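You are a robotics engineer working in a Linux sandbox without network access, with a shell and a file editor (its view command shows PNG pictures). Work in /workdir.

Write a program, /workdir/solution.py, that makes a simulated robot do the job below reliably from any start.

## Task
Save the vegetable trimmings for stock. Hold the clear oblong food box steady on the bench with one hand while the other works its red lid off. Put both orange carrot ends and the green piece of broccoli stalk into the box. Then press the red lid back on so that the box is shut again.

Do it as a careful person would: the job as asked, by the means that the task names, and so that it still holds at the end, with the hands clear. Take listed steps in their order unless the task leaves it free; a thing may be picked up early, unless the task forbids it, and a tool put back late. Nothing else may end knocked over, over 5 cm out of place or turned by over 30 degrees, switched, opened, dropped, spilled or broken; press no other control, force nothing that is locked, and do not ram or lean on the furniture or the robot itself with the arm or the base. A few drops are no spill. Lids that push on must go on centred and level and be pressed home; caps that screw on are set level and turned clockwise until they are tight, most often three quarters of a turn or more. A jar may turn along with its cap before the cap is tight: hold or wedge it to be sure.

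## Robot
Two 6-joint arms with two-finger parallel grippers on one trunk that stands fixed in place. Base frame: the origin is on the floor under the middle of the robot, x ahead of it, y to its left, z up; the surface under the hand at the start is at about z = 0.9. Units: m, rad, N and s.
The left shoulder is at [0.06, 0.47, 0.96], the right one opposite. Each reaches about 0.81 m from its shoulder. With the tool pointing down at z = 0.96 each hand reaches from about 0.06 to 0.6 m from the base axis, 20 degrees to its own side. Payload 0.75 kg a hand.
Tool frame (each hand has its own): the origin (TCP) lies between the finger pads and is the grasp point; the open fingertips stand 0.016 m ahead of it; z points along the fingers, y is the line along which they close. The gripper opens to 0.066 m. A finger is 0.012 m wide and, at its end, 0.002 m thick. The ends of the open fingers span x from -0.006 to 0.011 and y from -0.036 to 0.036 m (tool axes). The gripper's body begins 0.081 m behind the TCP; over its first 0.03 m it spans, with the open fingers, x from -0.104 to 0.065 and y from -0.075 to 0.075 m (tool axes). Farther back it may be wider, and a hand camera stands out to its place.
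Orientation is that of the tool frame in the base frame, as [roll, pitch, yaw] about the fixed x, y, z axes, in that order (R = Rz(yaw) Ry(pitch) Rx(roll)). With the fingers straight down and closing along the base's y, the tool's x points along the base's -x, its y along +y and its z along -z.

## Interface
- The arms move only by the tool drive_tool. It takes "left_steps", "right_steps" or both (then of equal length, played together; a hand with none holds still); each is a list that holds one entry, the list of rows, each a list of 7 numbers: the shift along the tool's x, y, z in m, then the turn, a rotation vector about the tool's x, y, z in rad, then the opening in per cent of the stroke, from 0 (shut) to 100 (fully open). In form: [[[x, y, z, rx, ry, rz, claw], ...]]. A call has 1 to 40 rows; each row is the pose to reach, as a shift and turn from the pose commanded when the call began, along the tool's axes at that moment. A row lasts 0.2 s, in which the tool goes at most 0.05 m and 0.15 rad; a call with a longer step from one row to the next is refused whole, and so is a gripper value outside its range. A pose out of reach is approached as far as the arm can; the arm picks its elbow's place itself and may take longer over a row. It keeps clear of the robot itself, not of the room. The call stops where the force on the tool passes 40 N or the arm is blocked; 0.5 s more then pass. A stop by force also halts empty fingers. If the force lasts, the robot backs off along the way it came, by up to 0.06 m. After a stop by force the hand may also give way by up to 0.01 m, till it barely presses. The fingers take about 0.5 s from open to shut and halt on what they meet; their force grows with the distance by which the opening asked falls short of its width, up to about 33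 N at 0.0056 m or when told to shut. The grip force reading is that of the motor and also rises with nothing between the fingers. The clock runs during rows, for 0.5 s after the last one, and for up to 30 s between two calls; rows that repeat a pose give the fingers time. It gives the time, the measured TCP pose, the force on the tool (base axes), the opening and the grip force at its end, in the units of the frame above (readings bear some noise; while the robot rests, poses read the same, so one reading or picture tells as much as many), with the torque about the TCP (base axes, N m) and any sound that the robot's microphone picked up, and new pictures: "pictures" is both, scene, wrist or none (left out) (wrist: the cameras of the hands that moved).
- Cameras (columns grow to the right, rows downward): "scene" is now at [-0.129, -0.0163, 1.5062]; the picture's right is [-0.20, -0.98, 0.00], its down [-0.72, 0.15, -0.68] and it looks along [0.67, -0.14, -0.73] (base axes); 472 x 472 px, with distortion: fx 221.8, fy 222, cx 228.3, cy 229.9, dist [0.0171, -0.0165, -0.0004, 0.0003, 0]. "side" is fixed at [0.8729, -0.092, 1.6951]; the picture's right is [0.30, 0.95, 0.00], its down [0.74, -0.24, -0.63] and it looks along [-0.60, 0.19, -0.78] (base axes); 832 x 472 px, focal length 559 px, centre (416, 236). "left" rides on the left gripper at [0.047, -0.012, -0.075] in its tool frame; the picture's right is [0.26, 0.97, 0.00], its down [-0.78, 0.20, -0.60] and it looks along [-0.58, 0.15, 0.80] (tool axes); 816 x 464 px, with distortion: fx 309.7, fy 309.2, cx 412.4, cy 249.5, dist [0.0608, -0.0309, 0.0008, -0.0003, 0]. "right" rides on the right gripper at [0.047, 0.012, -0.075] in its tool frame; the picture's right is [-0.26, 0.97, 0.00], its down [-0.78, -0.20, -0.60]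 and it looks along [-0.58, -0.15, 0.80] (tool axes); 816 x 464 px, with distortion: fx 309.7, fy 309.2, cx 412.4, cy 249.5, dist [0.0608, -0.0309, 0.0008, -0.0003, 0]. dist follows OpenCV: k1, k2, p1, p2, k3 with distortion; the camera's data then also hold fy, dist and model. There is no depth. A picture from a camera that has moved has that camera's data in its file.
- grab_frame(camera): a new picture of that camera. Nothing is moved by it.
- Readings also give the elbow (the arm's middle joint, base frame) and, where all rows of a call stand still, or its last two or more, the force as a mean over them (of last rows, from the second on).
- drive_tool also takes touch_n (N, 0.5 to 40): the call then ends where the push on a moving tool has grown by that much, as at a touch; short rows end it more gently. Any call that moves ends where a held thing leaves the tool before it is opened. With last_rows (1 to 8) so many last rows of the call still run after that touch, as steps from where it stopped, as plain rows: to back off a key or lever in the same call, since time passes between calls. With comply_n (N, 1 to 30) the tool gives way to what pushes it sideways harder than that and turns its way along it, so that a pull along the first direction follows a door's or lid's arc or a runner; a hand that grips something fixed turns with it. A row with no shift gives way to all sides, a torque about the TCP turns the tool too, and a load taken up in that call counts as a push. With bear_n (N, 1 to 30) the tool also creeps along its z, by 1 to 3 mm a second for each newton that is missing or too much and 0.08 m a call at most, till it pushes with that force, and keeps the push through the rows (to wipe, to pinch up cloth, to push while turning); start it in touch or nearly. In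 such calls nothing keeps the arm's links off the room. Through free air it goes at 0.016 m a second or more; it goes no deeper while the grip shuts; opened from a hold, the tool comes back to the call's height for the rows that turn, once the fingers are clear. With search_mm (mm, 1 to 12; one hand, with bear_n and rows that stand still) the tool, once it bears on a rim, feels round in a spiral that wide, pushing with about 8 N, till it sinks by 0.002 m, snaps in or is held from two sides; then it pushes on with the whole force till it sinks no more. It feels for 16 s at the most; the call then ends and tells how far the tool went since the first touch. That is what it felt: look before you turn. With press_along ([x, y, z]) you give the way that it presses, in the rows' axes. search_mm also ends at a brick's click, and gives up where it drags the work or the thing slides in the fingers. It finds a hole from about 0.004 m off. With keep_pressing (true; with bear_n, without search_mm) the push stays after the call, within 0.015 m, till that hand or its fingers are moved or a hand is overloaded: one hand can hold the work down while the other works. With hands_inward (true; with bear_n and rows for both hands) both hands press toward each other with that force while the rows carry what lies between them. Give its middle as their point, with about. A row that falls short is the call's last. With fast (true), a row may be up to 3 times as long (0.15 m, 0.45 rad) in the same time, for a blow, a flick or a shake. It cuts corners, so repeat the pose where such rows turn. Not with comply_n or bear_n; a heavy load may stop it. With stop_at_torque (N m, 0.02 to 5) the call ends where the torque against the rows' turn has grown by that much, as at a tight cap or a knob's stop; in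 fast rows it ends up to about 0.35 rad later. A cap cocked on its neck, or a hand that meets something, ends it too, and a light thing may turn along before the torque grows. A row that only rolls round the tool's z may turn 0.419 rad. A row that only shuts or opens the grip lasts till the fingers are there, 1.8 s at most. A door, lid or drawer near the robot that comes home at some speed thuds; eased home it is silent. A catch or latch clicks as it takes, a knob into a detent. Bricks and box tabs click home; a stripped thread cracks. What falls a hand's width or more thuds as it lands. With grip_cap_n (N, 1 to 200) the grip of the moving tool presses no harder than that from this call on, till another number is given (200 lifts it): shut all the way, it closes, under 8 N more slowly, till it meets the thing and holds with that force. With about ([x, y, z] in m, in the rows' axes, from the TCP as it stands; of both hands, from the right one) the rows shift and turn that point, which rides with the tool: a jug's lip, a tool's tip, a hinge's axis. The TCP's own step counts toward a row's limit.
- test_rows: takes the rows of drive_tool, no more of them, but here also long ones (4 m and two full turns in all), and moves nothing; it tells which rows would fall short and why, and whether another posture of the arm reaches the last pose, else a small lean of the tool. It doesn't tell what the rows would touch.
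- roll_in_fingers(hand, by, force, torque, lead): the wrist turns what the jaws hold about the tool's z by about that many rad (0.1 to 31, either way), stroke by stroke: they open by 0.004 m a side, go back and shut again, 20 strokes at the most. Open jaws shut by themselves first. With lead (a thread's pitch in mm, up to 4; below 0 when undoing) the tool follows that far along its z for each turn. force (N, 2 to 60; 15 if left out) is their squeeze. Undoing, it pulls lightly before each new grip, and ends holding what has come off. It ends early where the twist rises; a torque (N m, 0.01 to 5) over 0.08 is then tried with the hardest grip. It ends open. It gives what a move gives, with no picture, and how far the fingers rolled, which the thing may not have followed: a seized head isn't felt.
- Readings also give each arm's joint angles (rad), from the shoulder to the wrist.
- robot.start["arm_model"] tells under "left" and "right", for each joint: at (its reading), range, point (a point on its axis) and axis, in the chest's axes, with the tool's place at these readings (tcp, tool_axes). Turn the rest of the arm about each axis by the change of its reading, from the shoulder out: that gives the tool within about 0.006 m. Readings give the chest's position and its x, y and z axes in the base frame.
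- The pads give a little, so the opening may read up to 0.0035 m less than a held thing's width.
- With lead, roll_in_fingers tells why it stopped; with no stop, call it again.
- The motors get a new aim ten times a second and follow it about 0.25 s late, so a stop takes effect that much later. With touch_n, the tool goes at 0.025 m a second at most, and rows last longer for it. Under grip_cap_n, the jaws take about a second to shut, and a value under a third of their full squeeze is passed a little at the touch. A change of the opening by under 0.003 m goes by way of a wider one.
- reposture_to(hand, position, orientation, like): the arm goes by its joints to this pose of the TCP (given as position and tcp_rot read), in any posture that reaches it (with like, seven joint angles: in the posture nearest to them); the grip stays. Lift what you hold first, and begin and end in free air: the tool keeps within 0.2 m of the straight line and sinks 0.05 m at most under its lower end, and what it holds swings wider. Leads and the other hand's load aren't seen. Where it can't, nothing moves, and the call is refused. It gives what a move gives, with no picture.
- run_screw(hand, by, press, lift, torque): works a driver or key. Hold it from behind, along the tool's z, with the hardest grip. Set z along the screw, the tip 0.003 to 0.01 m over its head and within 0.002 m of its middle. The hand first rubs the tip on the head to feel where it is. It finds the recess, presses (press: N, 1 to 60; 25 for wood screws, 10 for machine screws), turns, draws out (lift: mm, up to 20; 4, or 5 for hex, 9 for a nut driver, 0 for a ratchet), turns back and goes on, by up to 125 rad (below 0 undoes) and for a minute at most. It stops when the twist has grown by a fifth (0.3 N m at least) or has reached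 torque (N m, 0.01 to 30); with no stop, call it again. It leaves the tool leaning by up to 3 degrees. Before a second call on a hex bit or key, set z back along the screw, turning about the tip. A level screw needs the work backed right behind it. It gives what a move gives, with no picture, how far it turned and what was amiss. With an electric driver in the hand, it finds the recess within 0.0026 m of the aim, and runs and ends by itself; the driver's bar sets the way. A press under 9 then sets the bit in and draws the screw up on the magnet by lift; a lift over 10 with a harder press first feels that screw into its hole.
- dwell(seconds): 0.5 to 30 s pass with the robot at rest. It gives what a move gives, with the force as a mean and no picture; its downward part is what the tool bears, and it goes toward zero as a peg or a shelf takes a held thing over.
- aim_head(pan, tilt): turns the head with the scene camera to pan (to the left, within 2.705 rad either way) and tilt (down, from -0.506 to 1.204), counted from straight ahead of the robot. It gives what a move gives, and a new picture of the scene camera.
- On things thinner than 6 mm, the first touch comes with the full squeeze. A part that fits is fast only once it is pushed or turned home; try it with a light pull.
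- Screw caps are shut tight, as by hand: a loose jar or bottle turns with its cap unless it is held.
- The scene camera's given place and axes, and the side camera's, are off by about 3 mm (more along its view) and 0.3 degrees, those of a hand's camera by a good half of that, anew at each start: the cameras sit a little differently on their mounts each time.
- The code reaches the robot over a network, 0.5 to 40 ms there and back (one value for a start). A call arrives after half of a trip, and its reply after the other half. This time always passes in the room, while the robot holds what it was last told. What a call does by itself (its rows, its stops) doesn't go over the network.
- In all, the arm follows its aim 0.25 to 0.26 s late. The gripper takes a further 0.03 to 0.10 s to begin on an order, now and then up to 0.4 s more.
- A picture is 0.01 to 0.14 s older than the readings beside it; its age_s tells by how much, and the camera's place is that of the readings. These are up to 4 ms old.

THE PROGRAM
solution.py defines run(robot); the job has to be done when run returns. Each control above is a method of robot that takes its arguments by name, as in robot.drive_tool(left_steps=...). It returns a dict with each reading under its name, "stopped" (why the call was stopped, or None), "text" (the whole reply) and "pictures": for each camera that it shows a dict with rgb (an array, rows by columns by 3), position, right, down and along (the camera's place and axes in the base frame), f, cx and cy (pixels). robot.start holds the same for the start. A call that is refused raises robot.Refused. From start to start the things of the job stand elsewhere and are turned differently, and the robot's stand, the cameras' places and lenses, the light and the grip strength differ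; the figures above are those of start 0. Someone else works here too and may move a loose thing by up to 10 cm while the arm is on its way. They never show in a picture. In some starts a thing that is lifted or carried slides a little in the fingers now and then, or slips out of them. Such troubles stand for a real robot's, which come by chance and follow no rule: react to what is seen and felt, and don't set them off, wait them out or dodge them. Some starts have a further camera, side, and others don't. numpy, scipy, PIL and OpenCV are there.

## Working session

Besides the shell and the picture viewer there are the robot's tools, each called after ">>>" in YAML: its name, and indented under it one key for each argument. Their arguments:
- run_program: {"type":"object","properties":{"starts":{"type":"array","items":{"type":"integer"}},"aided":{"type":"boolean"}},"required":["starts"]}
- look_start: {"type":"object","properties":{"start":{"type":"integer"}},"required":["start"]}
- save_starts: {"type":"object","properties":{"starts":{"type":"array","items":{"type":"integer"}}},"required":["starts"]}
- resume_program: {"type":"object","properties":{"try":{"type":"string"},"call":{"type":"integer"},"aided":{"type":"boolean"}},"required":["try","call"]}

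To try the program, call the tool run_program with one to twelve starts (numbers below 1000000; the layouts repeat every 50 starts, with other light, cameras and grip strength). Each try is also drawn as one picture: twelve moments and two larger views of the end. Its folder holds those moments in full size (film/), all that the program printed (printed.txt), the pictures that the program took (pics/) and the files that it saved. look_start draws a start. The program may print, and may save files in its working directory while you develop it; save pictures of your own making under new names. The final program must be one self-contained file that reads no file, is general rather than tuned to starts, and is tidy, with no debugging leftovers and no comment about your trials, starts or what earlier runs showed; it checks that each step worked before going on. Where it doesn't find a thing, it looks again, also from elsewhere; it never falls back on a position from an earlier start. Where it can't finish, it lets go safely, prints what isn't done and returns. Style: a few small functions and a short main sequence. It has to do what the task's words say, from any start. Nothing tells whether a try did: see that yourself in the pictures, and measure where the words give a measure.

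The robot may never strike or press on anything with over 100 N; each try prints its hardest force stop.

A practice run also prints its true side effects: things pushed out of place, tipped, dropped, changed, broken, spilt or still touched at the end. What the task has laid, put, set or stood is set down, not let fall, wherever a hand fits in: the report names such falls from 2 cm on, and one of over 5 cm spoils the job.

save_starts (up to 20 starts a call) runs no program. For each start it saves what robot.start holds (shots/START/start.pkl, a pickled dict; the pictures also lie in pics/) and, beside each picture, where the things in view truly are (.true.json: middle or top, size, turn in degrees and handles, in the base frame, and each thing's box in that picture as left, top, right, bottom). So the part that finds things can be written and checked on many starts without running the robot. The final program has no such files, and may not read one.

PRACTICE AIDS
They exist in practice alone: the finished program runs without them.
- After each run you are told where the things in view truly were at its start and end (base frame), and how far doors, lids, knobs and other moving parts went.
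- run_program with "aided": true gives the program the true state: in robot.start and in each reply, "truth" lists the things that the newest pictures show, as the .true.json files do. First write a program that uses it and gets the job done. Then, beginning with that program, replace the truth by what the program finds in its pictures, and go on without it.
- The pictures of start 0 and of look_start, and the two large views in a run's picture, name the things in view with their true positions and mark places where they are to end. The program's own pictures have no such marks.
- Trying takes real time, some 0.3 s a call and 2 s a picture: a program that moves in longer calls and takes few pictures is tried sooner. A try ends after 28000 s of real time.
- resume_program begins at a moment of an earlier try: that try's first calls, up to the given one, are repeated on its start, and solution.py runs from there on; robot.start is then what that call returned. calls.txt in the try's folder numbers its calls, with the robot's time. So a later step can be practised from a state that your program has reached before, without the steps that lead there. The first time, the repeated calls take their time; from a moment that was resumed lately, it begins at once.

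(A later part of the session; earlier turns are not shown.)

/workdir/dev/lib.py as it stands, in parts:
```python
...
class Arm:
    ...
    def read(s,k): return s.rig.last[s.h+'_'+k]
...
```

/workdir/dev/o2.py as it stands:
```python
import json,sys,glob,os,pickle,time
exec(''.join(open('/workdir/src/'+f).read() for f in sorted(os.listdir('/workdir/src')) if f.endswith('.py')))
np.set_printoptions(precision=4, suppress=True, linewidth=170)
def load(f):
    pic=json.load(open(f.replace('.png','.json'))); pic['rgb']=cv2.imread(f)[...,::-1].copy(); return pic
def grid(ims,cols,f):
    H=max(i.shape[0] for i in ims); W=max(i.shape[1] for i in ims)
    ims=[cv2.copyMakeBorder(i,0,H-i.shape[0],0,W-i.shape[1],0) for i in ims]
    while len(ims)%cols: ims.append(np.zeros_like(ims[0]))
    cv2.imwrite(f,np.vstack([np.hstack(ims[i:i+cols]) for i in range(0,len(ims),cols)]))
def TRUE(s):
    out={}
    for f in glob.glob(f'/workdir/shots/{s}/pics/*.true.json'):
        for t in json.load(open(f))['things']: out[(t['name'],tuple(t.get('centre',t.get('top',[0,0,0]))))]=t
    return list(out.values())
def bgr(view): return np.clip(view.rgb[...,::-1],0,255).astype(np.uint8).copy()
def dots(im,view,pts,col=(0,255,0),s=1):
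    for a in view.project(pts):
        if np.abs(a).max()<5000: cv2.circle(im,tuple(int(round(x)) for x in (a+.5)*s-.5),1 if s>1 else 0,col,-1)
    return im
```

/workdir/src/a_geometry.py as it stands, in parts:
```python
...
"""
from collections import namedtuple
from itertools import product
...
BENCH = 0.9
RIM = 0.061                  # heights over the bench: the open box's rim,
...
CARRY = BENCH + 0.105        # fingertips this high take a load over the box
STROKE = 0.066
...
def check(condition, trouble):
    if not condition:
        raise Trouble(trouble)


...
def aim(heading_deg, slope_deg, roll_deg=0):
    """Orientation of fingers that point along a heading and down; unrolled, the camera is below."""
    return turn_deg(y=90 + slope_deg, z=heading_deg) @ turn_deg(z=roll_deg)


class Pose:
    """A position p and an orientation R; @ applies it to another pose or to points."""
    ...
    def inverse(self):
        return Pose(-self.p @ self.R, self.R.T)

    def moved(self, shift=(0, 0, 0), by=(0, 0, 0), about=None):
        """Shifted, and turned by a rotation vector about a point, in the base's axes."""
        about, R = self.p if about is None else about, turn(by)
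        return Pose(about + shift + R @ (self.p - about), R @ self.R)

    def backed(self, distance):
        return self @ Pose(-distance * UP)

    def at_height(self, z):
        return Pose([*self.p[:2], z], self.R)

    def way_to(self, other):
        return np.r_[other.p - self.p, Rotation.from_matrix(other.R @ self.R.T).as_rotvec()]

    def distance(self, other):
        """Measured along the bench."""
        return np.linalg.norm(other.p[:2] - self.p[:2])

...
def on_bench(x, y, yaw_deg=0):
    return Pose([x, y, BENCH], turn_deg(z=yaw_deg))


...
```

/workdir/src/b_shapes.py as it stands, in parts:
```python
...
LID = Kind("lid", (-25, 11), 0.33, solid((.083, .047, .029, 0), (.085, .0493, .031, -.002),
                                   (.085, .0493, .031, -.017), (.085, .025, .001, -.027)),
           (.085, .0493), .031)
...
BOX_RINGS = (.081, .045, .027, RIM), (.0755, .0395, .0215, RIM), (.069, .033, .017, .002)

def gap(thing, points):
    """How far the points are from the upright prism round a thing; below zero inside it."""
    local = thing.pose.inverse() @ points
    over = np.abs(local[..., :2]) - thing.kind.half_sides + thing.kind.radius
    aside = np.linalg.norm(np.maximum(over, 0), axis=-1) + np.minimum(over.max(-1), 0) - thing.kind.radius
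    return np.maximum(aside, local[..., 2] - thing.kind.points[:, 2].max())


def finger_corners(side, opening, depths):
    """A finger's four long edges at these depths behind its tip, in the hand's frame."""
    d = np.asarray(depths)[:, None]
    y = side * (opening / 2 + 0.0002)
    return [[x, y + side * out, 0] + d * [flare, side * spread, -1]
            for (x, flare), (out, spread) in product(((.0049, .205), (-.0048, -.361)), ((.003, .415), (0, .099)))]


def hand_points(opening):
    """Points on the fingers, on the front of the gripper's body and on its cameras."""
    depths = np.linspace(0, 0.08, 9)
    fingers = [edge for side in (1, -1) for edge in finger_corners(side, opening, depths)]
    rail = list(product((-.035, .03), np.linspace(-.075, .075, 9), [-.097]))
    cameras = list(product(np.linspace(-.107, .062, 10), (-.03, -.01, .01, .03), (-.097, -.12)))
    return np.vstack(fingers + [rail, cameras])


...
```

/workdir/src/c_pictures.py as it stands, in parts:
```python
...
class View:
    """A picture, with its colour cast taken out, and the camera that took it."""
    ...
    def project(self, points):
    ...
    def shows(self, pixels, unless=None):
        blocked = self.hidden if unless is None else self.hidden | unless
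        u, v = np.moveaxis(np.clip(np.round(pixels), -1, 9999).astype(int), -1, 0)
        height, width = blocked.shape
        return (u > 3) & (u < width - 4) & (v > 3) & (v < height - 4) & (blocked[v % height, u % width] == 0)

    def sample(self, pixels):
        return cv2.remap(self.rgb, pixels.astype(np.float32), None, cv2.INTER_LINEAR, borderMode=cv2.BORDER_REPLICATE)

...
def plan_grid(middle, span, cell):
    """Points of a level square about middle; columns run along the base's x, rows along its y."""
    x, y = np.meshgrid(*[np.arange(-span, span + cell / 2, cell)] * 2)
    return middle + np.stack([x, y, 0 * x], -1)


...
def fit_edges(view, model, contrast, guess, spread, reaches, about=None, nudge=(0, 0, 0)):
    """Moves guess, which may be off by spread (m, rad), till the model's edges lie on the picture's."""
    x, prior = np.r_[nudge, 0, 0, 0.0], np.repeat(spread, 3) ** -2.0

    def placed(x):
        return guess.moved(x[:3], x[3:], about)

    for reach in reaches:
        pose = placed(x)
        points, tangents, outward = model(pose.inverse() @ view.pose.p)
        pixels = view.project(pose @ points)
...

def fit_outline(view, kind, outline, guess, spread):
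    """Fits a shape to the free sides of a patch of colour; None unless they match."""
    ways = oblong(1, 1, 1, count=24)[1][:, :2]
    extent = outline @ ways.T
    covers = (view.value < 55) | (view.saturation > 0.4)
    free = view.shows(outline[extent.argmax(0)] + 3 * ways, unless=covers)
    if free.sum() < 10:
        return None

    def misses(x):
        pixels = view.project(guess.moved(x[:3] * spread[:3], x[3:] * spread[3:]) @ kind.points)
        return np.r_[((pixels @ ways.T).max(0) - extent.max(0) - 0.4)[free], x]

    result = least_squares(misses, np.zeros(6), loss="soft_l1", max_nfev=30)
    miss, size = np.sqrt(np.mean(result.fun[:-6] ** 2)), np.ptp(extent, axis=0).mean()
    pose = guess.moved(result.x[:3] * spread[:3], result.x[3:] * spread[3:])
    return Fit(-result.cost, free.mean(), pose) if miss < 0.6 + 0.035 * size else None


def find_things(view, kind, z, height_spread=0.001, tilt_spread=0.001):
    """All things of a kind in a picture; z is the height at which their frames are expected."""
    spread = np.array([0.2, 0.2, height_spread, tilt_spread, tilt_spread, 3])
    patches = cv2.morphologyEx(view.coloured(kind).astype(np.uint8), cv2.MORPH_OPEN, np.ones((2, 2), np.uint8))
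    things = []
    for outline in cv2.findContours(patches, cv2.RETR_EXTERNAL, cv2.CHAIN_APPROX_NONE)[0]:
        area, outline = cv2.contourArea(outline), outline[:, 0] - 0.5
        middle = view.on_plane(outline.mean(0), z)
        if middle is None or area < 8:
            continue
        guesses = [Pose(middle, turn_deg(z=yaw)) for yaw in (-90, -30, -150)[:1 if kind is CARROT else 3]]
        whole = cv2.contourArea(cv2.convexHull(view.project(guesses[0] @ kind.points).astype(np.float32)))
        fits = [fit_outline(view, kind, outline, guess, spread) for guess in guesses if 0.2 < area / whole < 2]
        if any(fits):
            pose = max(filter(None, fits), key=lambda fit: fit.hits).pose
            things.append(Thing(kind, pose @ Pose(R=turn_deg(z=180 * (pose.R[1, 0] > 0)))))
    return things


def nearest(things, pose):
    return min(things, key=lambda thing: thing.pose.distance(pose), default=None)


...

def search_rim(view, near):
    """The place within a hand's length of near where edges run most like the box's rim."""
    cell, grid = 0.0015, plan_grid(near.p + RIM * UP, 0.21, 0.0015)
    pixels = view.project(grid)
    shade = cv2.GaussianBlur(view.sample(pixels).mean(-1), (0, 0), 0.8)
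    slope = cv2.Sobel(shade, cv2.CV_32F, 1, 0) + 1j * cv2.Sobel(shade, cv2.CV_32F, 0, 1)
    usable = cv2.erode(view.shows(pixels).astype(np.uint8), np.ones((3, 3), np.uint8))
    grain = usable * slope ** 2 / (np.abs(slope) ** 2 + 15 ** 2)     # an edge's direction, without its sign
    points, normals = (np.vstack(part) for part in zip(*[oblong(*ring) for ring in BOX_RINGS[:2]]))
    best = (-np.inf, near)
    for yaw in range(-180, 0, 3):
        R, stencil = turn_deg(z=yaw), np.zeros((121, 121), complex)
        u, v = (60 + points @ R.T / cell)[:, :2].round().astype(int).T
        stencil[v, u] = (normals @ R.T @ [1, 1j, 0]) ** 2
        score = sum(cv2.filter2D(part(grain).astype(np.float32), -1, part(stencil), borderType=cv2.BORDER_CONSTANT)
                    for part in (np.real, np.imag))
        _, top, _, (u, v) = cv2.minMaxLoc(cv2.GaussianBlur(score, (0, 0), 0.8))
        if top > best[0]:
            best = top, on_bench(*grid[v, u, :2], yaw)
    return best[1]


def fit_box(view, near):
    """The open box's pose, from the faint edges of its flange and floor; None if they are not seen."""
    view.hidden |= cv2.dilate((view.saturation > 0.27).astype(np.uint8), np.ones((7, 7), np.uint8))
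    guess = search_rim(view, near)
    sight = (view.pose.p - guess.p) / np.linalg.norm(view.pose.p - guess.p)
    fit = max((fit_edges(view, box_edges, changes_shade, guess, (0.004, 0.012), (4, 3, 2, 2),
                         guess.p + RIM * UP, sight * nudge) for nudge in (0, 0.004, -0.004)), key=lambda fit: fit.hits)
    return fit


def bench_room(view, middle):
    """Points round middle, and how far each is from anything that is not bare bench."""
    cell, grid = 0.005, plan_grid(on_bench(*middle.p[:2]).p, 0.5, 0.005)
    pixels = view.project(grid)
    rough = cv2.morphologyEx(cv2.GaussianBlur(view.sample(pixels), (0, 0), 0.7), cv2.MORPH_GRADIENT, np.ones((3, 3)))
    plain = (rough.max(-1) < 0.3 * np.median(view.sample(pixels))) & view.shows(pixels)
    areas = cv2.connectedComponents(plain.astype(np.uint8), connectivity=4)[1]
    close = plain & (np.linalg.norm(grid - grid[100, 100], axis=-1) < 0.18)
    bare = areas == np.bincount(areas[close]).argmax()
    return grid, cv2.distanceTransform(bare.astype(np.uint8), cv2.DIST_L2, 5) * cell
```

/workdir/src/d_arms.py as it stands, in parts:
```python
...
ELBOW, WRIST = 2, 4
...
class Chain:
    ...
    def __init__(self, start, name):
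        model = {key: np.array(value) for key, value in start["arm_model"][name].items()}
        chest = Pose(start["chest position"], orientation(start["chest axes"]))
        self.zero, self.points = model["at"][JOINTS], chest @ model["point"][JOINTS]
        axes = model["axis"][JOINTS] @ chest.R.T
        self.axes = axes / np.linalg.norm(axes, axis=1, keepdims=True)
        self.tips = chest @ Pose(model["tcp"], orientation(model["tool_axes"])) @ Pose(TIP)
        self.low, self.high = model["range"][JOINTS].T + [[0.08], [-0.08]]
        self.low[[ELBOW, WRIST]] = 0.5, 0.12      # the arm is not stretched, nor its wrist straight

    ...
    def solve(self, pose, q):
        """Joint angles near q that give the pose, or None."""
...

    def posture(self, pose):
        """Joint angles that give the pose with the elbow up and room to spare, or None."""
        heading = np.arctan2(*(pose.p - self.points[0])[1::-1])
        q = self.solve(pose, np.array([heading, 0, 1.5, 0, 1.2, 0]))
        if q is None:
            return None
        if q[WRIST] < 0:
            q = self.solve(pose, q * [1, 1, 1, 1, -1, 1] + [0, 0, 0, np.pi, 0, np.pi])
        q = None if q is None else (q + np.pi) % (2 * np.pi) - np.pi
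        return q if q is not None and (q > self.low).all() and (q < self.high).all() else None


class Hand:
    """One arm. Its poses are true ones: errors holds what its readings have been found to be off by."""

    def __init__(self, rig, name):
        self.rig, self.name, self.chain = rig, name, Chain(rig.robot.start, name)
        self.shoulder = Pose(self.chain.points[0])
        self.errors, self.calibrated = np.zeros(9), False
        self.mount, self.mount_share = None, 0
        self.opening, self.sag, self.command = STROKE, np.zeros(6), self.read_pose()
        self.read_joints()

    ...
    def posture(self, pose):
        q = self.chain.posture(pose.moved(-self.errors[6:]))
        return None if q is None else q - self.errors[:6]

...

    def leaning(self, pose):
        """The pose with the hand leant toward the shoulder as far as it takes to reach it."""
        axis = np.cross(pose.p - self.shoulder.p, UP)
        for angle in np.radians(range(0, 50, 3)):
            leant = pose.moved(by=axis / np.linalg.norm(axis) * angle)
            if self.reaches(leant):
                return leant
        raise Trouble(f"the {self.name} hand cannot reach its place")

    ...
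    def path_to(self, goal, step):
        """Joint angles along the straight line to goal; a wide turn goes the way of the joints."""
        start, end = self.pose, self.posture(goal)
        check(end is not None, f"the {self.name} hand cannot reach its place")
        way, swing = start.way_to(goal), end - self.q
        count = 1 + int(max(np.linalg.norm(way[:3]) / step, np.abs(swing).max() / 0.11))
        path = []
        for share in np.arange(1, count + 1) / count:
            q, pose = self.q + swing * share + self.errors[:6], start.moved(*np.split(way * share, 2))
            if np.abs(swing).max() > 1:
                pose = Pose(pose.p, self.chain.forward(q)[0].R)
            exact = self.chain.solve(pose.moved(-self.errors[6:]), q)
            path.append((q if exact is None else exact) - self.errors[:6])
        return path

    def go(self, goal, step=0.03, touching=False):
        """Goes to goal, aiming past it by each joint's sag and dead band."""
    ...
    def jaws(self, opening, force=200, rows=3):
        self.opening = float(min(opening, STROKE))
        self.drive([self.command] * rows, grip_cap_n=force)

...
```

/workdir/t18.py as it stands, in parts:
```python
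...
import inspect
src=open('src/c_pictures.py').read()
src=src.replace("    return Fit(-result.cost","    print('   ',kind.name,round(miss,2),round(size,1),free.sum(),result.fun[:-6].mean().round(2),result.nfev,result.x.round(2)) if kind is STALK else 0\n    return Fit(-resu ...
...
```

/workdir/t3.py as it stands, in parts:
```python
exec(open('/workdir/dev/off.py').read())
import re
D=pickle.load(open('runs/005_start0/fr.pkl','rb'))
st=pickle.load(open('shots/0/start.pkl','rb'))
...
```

View /workdir/v/b.png

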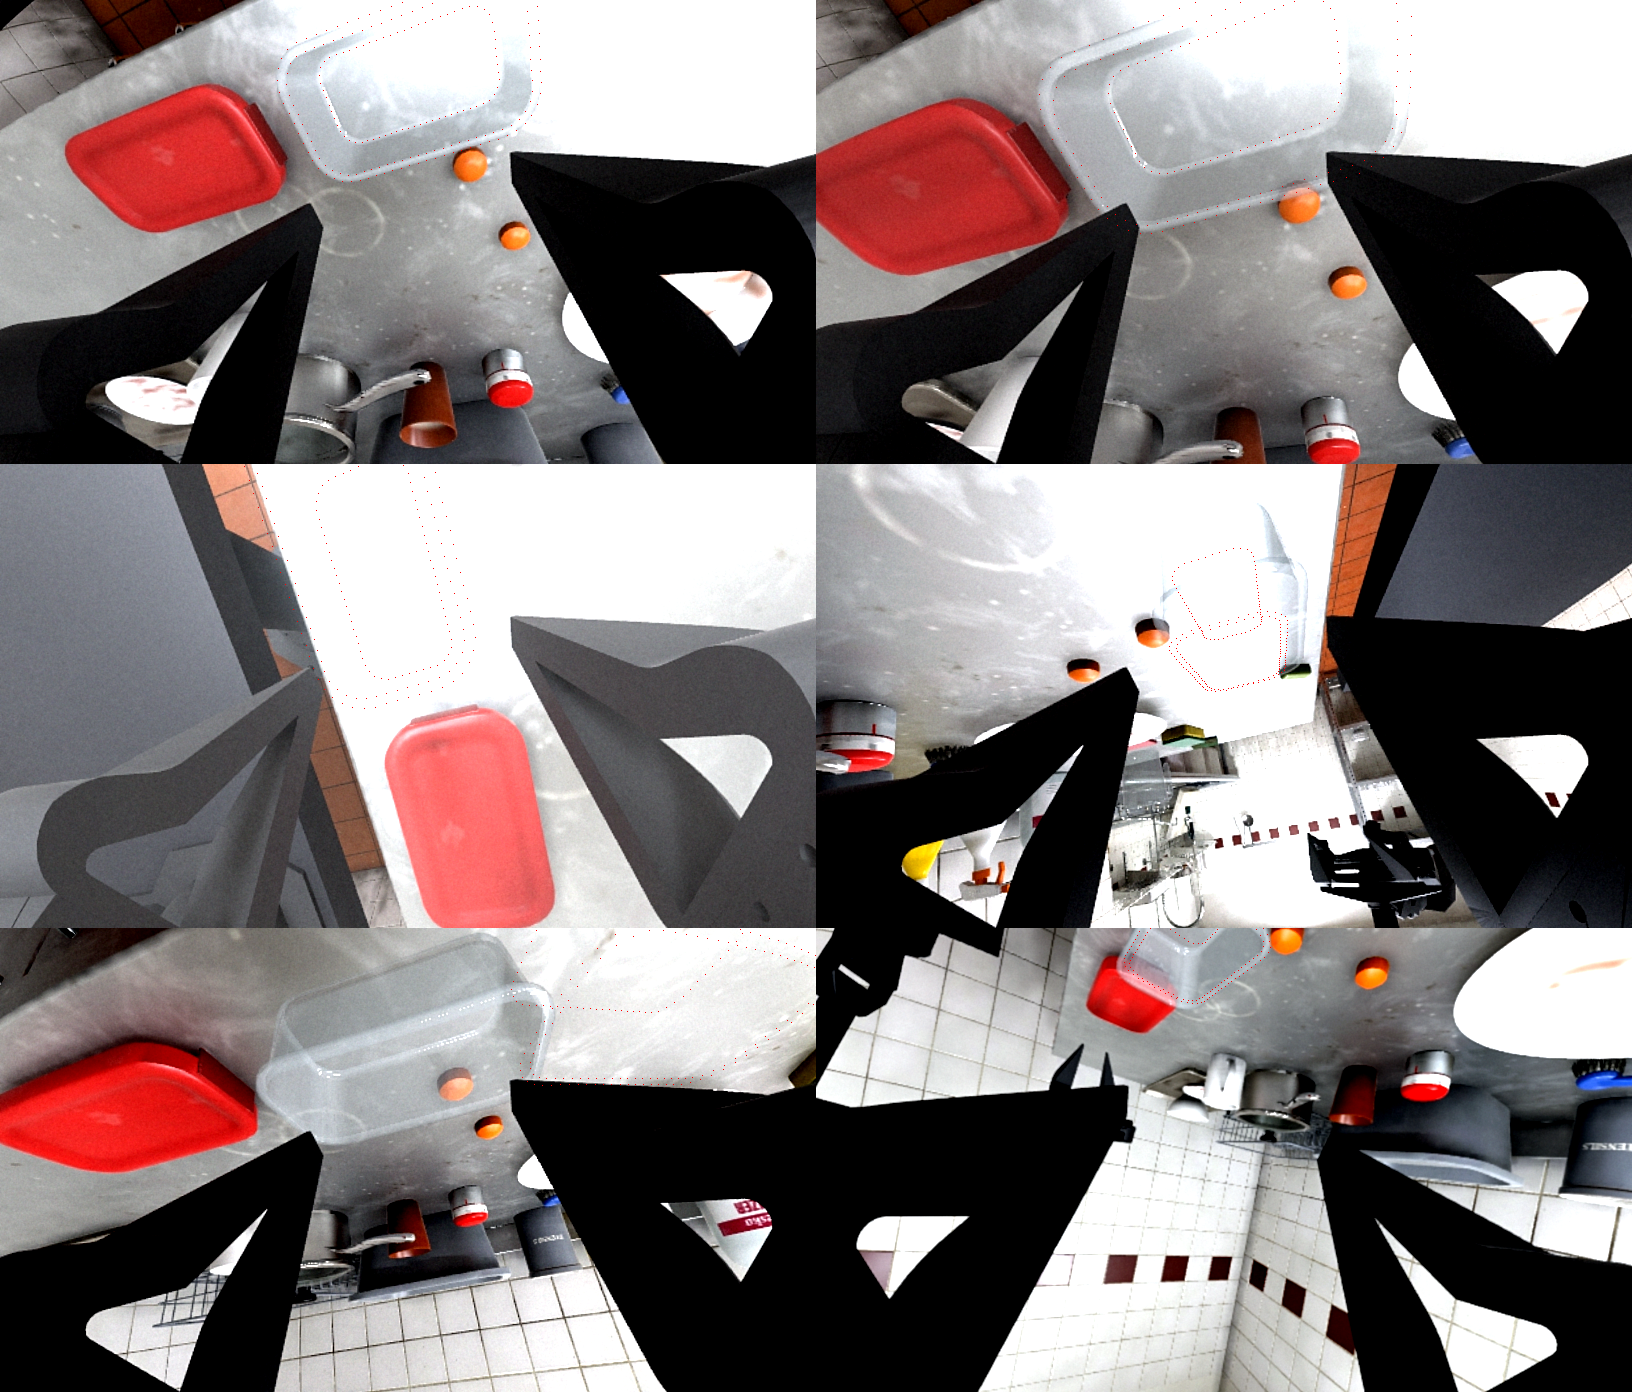

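```bash
cd /workdir && python3 - <<'EOF'
p='src/d_arms.py'; s=open(p).read()
old=s[s.index("    def posture(self, pose):\n        \"\"\"Joint angles that give the pose with the elbow"):s.index("class Hand:")]
new='''    def posture(self, pose):
        """Joint angles that give the pose with the elbow up and the wrist bent down, or None."""
        heading = np.arctan2(*(pose.p - self.points[0])[1::-1])
        q = self.solve(pose, np.array([heading, 0, 1.5, 0, 1.2, 0]))
        if q is not None and q[WRIST] < 0:
            q = self.solve(pose, q * [1, 1, 1, 1, -1, 1] + [0, 0, 0, np.pi, 0, np.pi])
        return None if q is None else (q + np.pi) % (2 * np.pi) - np.pi


'''
s=s.replace(old,new)
old=s[s.index("    def posture(self, pose):\n        q = self.chain.posture"):s.index("    def leaning")]
new='''    def posture(self, pose):
        """The readings of the joints at a pose, or None."""
        q = self.chain.posture(pose.moved(-self.errors[6:]))
        return None if q is None else q - self.errors[:6]

    def ease(self, *poses):
        """The least room that a joint has left at these poses; below zero if one is out of reach."""
        postures = [self.posture(pose) for pose in poses]
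        return min(-1 if q is None else np.minimum(q - self.chain.low, self.chain.high - q).min() for q in postures)

'''
s=s.replace(old,new).replace("if self.reaches(leant):","if self.ease(leant) > 0:")
s=s.replace("""        check(end is not None, f"the {self.name} hand cannot reach its place")""","""        check(self.ease(goal) > -0.06, f"the {self.name} hand cannot reach its place")""")
s=s.replace("self.low[[ELBOW, WRIST]] = 0.5, 0.12 ","self.low[[ELBOW, WRIST]] = 0.5, 0.13 ")
s=s.replace("self.errors, self.calibrated = np.zeros(9), False","self.errors, self.refuge = np.zeros(9), None      # refuge: where its load can be let go")
s+='''
    def rise(self):
        if self.pose.p[2] < CARRY - 0.005:
            self.go(self.leaning(self.pose.at_height(CARRY)), step=0.015)

    def travel(self, goal):
        """Goes up, across and down, so that the fingers and their load pass over everything."""
        self.rise()
        if goal.p[2] < CARRY:
            self.go(self.leaning(goal.at_height(CARRY)))
        self.go(self.leaning(goal))

    def release(self):
        """Opens a little and draws the fingers back."""
        self.jaws(self.width + 0.009)
        self.refuge = None
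        if self.pose.p[2] < CARRY - 0.005:
            self.go(self.leaning(self.pose.backed(0.05)), step=0.008, touching=True)

    def rest(self):
        """Goes where it hides nothing from the head's camera."""
        home = Pose(self.shoulder.p * [0, 1, 0] + [0.28, 0, BENCH + 0.24], aim(0, 90))
        self.rise()
        self.opening = STROKE
        if np.abs(self.pose.way_to(home)).max() > 0.1:
            self.go(home, step=0.04)


class Rig:
    """The robot, and what is known of the job."""

    def __init__(self, robot):
        self.robot, self.reply = robot, robot.start
        self.left, self.right = Hand(self, "left"), Hand(self, "right")
        self.lid, self.box, self.shut = None, None, True

    def call(self, tool, **arguments):
        reply = getattr(self.robot, tool)(**arguments)
        self.reply = {**self.reply, **reply}
        for sound in re.findall(r"\\b(pop|snap)\\b", reply["text"]):
            self.shut = sound == "snap"
        return reply

    def view(self, camera):
        return View(self.call("grab_frame", camera=camera)["pictures"][camera])

    def overview(self):
        self.right.rest()
        self.left.rest()
        return self.view("scene")


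'''
open(p,'w').write(s)
p='src/a_geometry.py'; s=open(p).read()
s=s.replace("from collections import namedtuple","import re\nfrom collections import namedtuple")
open(p,'w').write(s)

p='src/b_shapes.py'; s=open(p).read()
old=s[s.index("def gap(thing, points)"):s.index("def finger_corners")]
new='''def outside_by(local, half_sides, radius):
    """How far points lie outside a rounded rectangle, seen from above; below zero inside it."""
    over = np.abs(local[..., :2]) - half_sides + radius
    return np.linalg.norm(np.maximum(over, 0), axis=-1) + np.minimum(over.max(-1), 0) - radius


def gap(things, points):
    """The least distance of the points from the upright prisms round the things."""
    gaps = [1.0]
    for kind, pose in things:
        local = pose.inverse() @ points
        over = local[..., 2] - kind.points[:, 2].max()
        gaps.append(np.maximum(outside_by(local, kind.half_sides, kind.radius), over).min())
    return min(gaps)


def wall_room(box, points):
    """How far the points that are lower than the box's rim stay from its sloping walls."""
    local = box.inverse() @ points
    local = local[local[:, 2] < RIM + 0.004]
    return (0.1 * local[:, 2] - outside_by(local, BOX_RINGS[2][:2], BOX_RINGS[2][2])).min()


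'''
s=s.replace(old,new).replace("depths = np.linspace(0, 0.08, 9)","depths = np.linspace(0, 0.08, 17)")
open(p,'w').write(s)

p='src/c_pictures.py'; s=open(p).read()
s=s.replace("x, prior = np.r_[nudge, 0, 0, 0.0], np.repeat(spread, 3) ** -2.0","x, prior = np.r_[nudge, 0, 0, 0.0], np.array(spread) ** -2.0")
s=s.replace("def fit_outline(view, kind, outline, guess, spread):","def fit_outline(view, kind, outline, guess, spread, slack):").replace("miss < 0.6 + 0.035 * size","miss < 0.6 + slack * size")
s=s.replace("def find_things(view, kind, z, height_spread=0.001, tilt_spread=0.001):","def find_things(view, kind, z, height_spread=0.001, tilt_spread=0.001, slack=0.035):").replace("guess, spread) for guess in guesses","guess, spread, slack) for guess in guesses")
old=s[s.index("def nearest(things, pose)"):s.index("def search_rim")]
new='''def nearest(things, pose, within):
    thing = min(things, key=lambda thing: thing.pose.distance(pose), default=None)
    return thing if thing and thing.pose.distance(pose) < within else None


def fit_lid(view, guess, about, tilt_spread):
    """The lid's exact pose, if it is in the picture; about is the point where guess is best."""
    spread, reaches = [0.005] * 3 + [tilt_spread] * 2 + [0.05], (16, 10, 6, 4, 3, 3)
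    starts = [(guess, nudge * 0.005) for nudge in np.vstack([np.zeros(3), np.eye(3), -np.eye(3)])]
    starts += [(thing.pose, np.zeros(3)) for thing in find_things(view, LID, guess.p[2], 0.02, tilt_spread)]
    fit = max((fit_edges(view, lid_edges, leaves_red, start, spread, reaches, about, nudge)
               for start, nudge in starts), key=lambda fit: fit.hits)
    return fit.pose if fit.hits > 30 and fit.share > 0.55 else None


'''
s=s.replace(old,new)
s=s.replace("guess, (0.004, 0.012), (4, 3, 2, 2),","guess, [0.004] * 3 + [0.01, 0.01, 0.03], (4, 3, 2, 2),")
s=s.replace("key=lambda fit: fit.hits)\n    return fit\n","key=lambda fit: fit.hits)\n    return fit.pose if fit.hits > 60 and fit.share > 0.45 else None\n")
old=s[s.index("def bench_room"):]
new='''def bench_room(view, middle):
    """A function that tells how far points stay from anything that is not bare bench."""
    cell, grid = 0.005, plan_grid(on_bench(*middle.p[:2]).p, 0.5, 0.005)
    pixels = view.project(grid)
    plan = cv2.medianBlur(view.sample(pixels), 5)
    rough = cv2.morphologyEx(plan, cv2.MORPH_GRADIENT, np.ones((3, 3))).max(-1)
    plain = (rough < 0.16 * plan.max(-1)) & view.shows(pixels)
    areas = cv2.connectedComponents(plain.astype(np.uint8), connectivity=4)[1]
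    close = plain & (np.linalg.norm(grid - grid[100, 100], axis=-1) < 0.18)
    bare = areas == np.bincount(areas[close]).argmax()
    room = cv2.distanceTransform(bare.astype(np.uint8), cv2.DIST_L2, 5) * cell

    def room_at(points):
        u, v = np.clip(np.round((points - grid[0, 0])[..., :2] / cell), 0, 200).astype(int).T
        return room[v, u].T

    return room_at


'''
s=s.replace(old,new)
open(p,'w').write(s)
EOF
cat > t22.py <<'EOF'
exec(open('dev/o2.py').read())
ims=[]
for s in range(35):
    st=pickle.load(open(f'shots/{s}/start.pkl','rb')); v=View(st['pictures']['scene']); c=[t for t in TRUE(s) if t['name']=='lid'][0]['centre']; lid=on_bench(c[0],c[1],-90)
    g=plan_grid(lid.p,0.5,0.005); room=bench_room(v,lid)(g); im=np.clip(v.sample(v.project(g))[...,::-1],0,255).astype(np.uint8); im[room>0.03]=im[room>0.03]*[0.5,1,0.5]; im[room==0]=im[room==0]*[0.6,0.6,1]
    ims.append(cv2.resize(im.transpose(1,0,2)[::-1,::-1][10:150],None,fx=1.3,fy=1.3))
grid(ims,7,'v/a.png')
EOF
python3 t22.py
```

```text
(no output)
```

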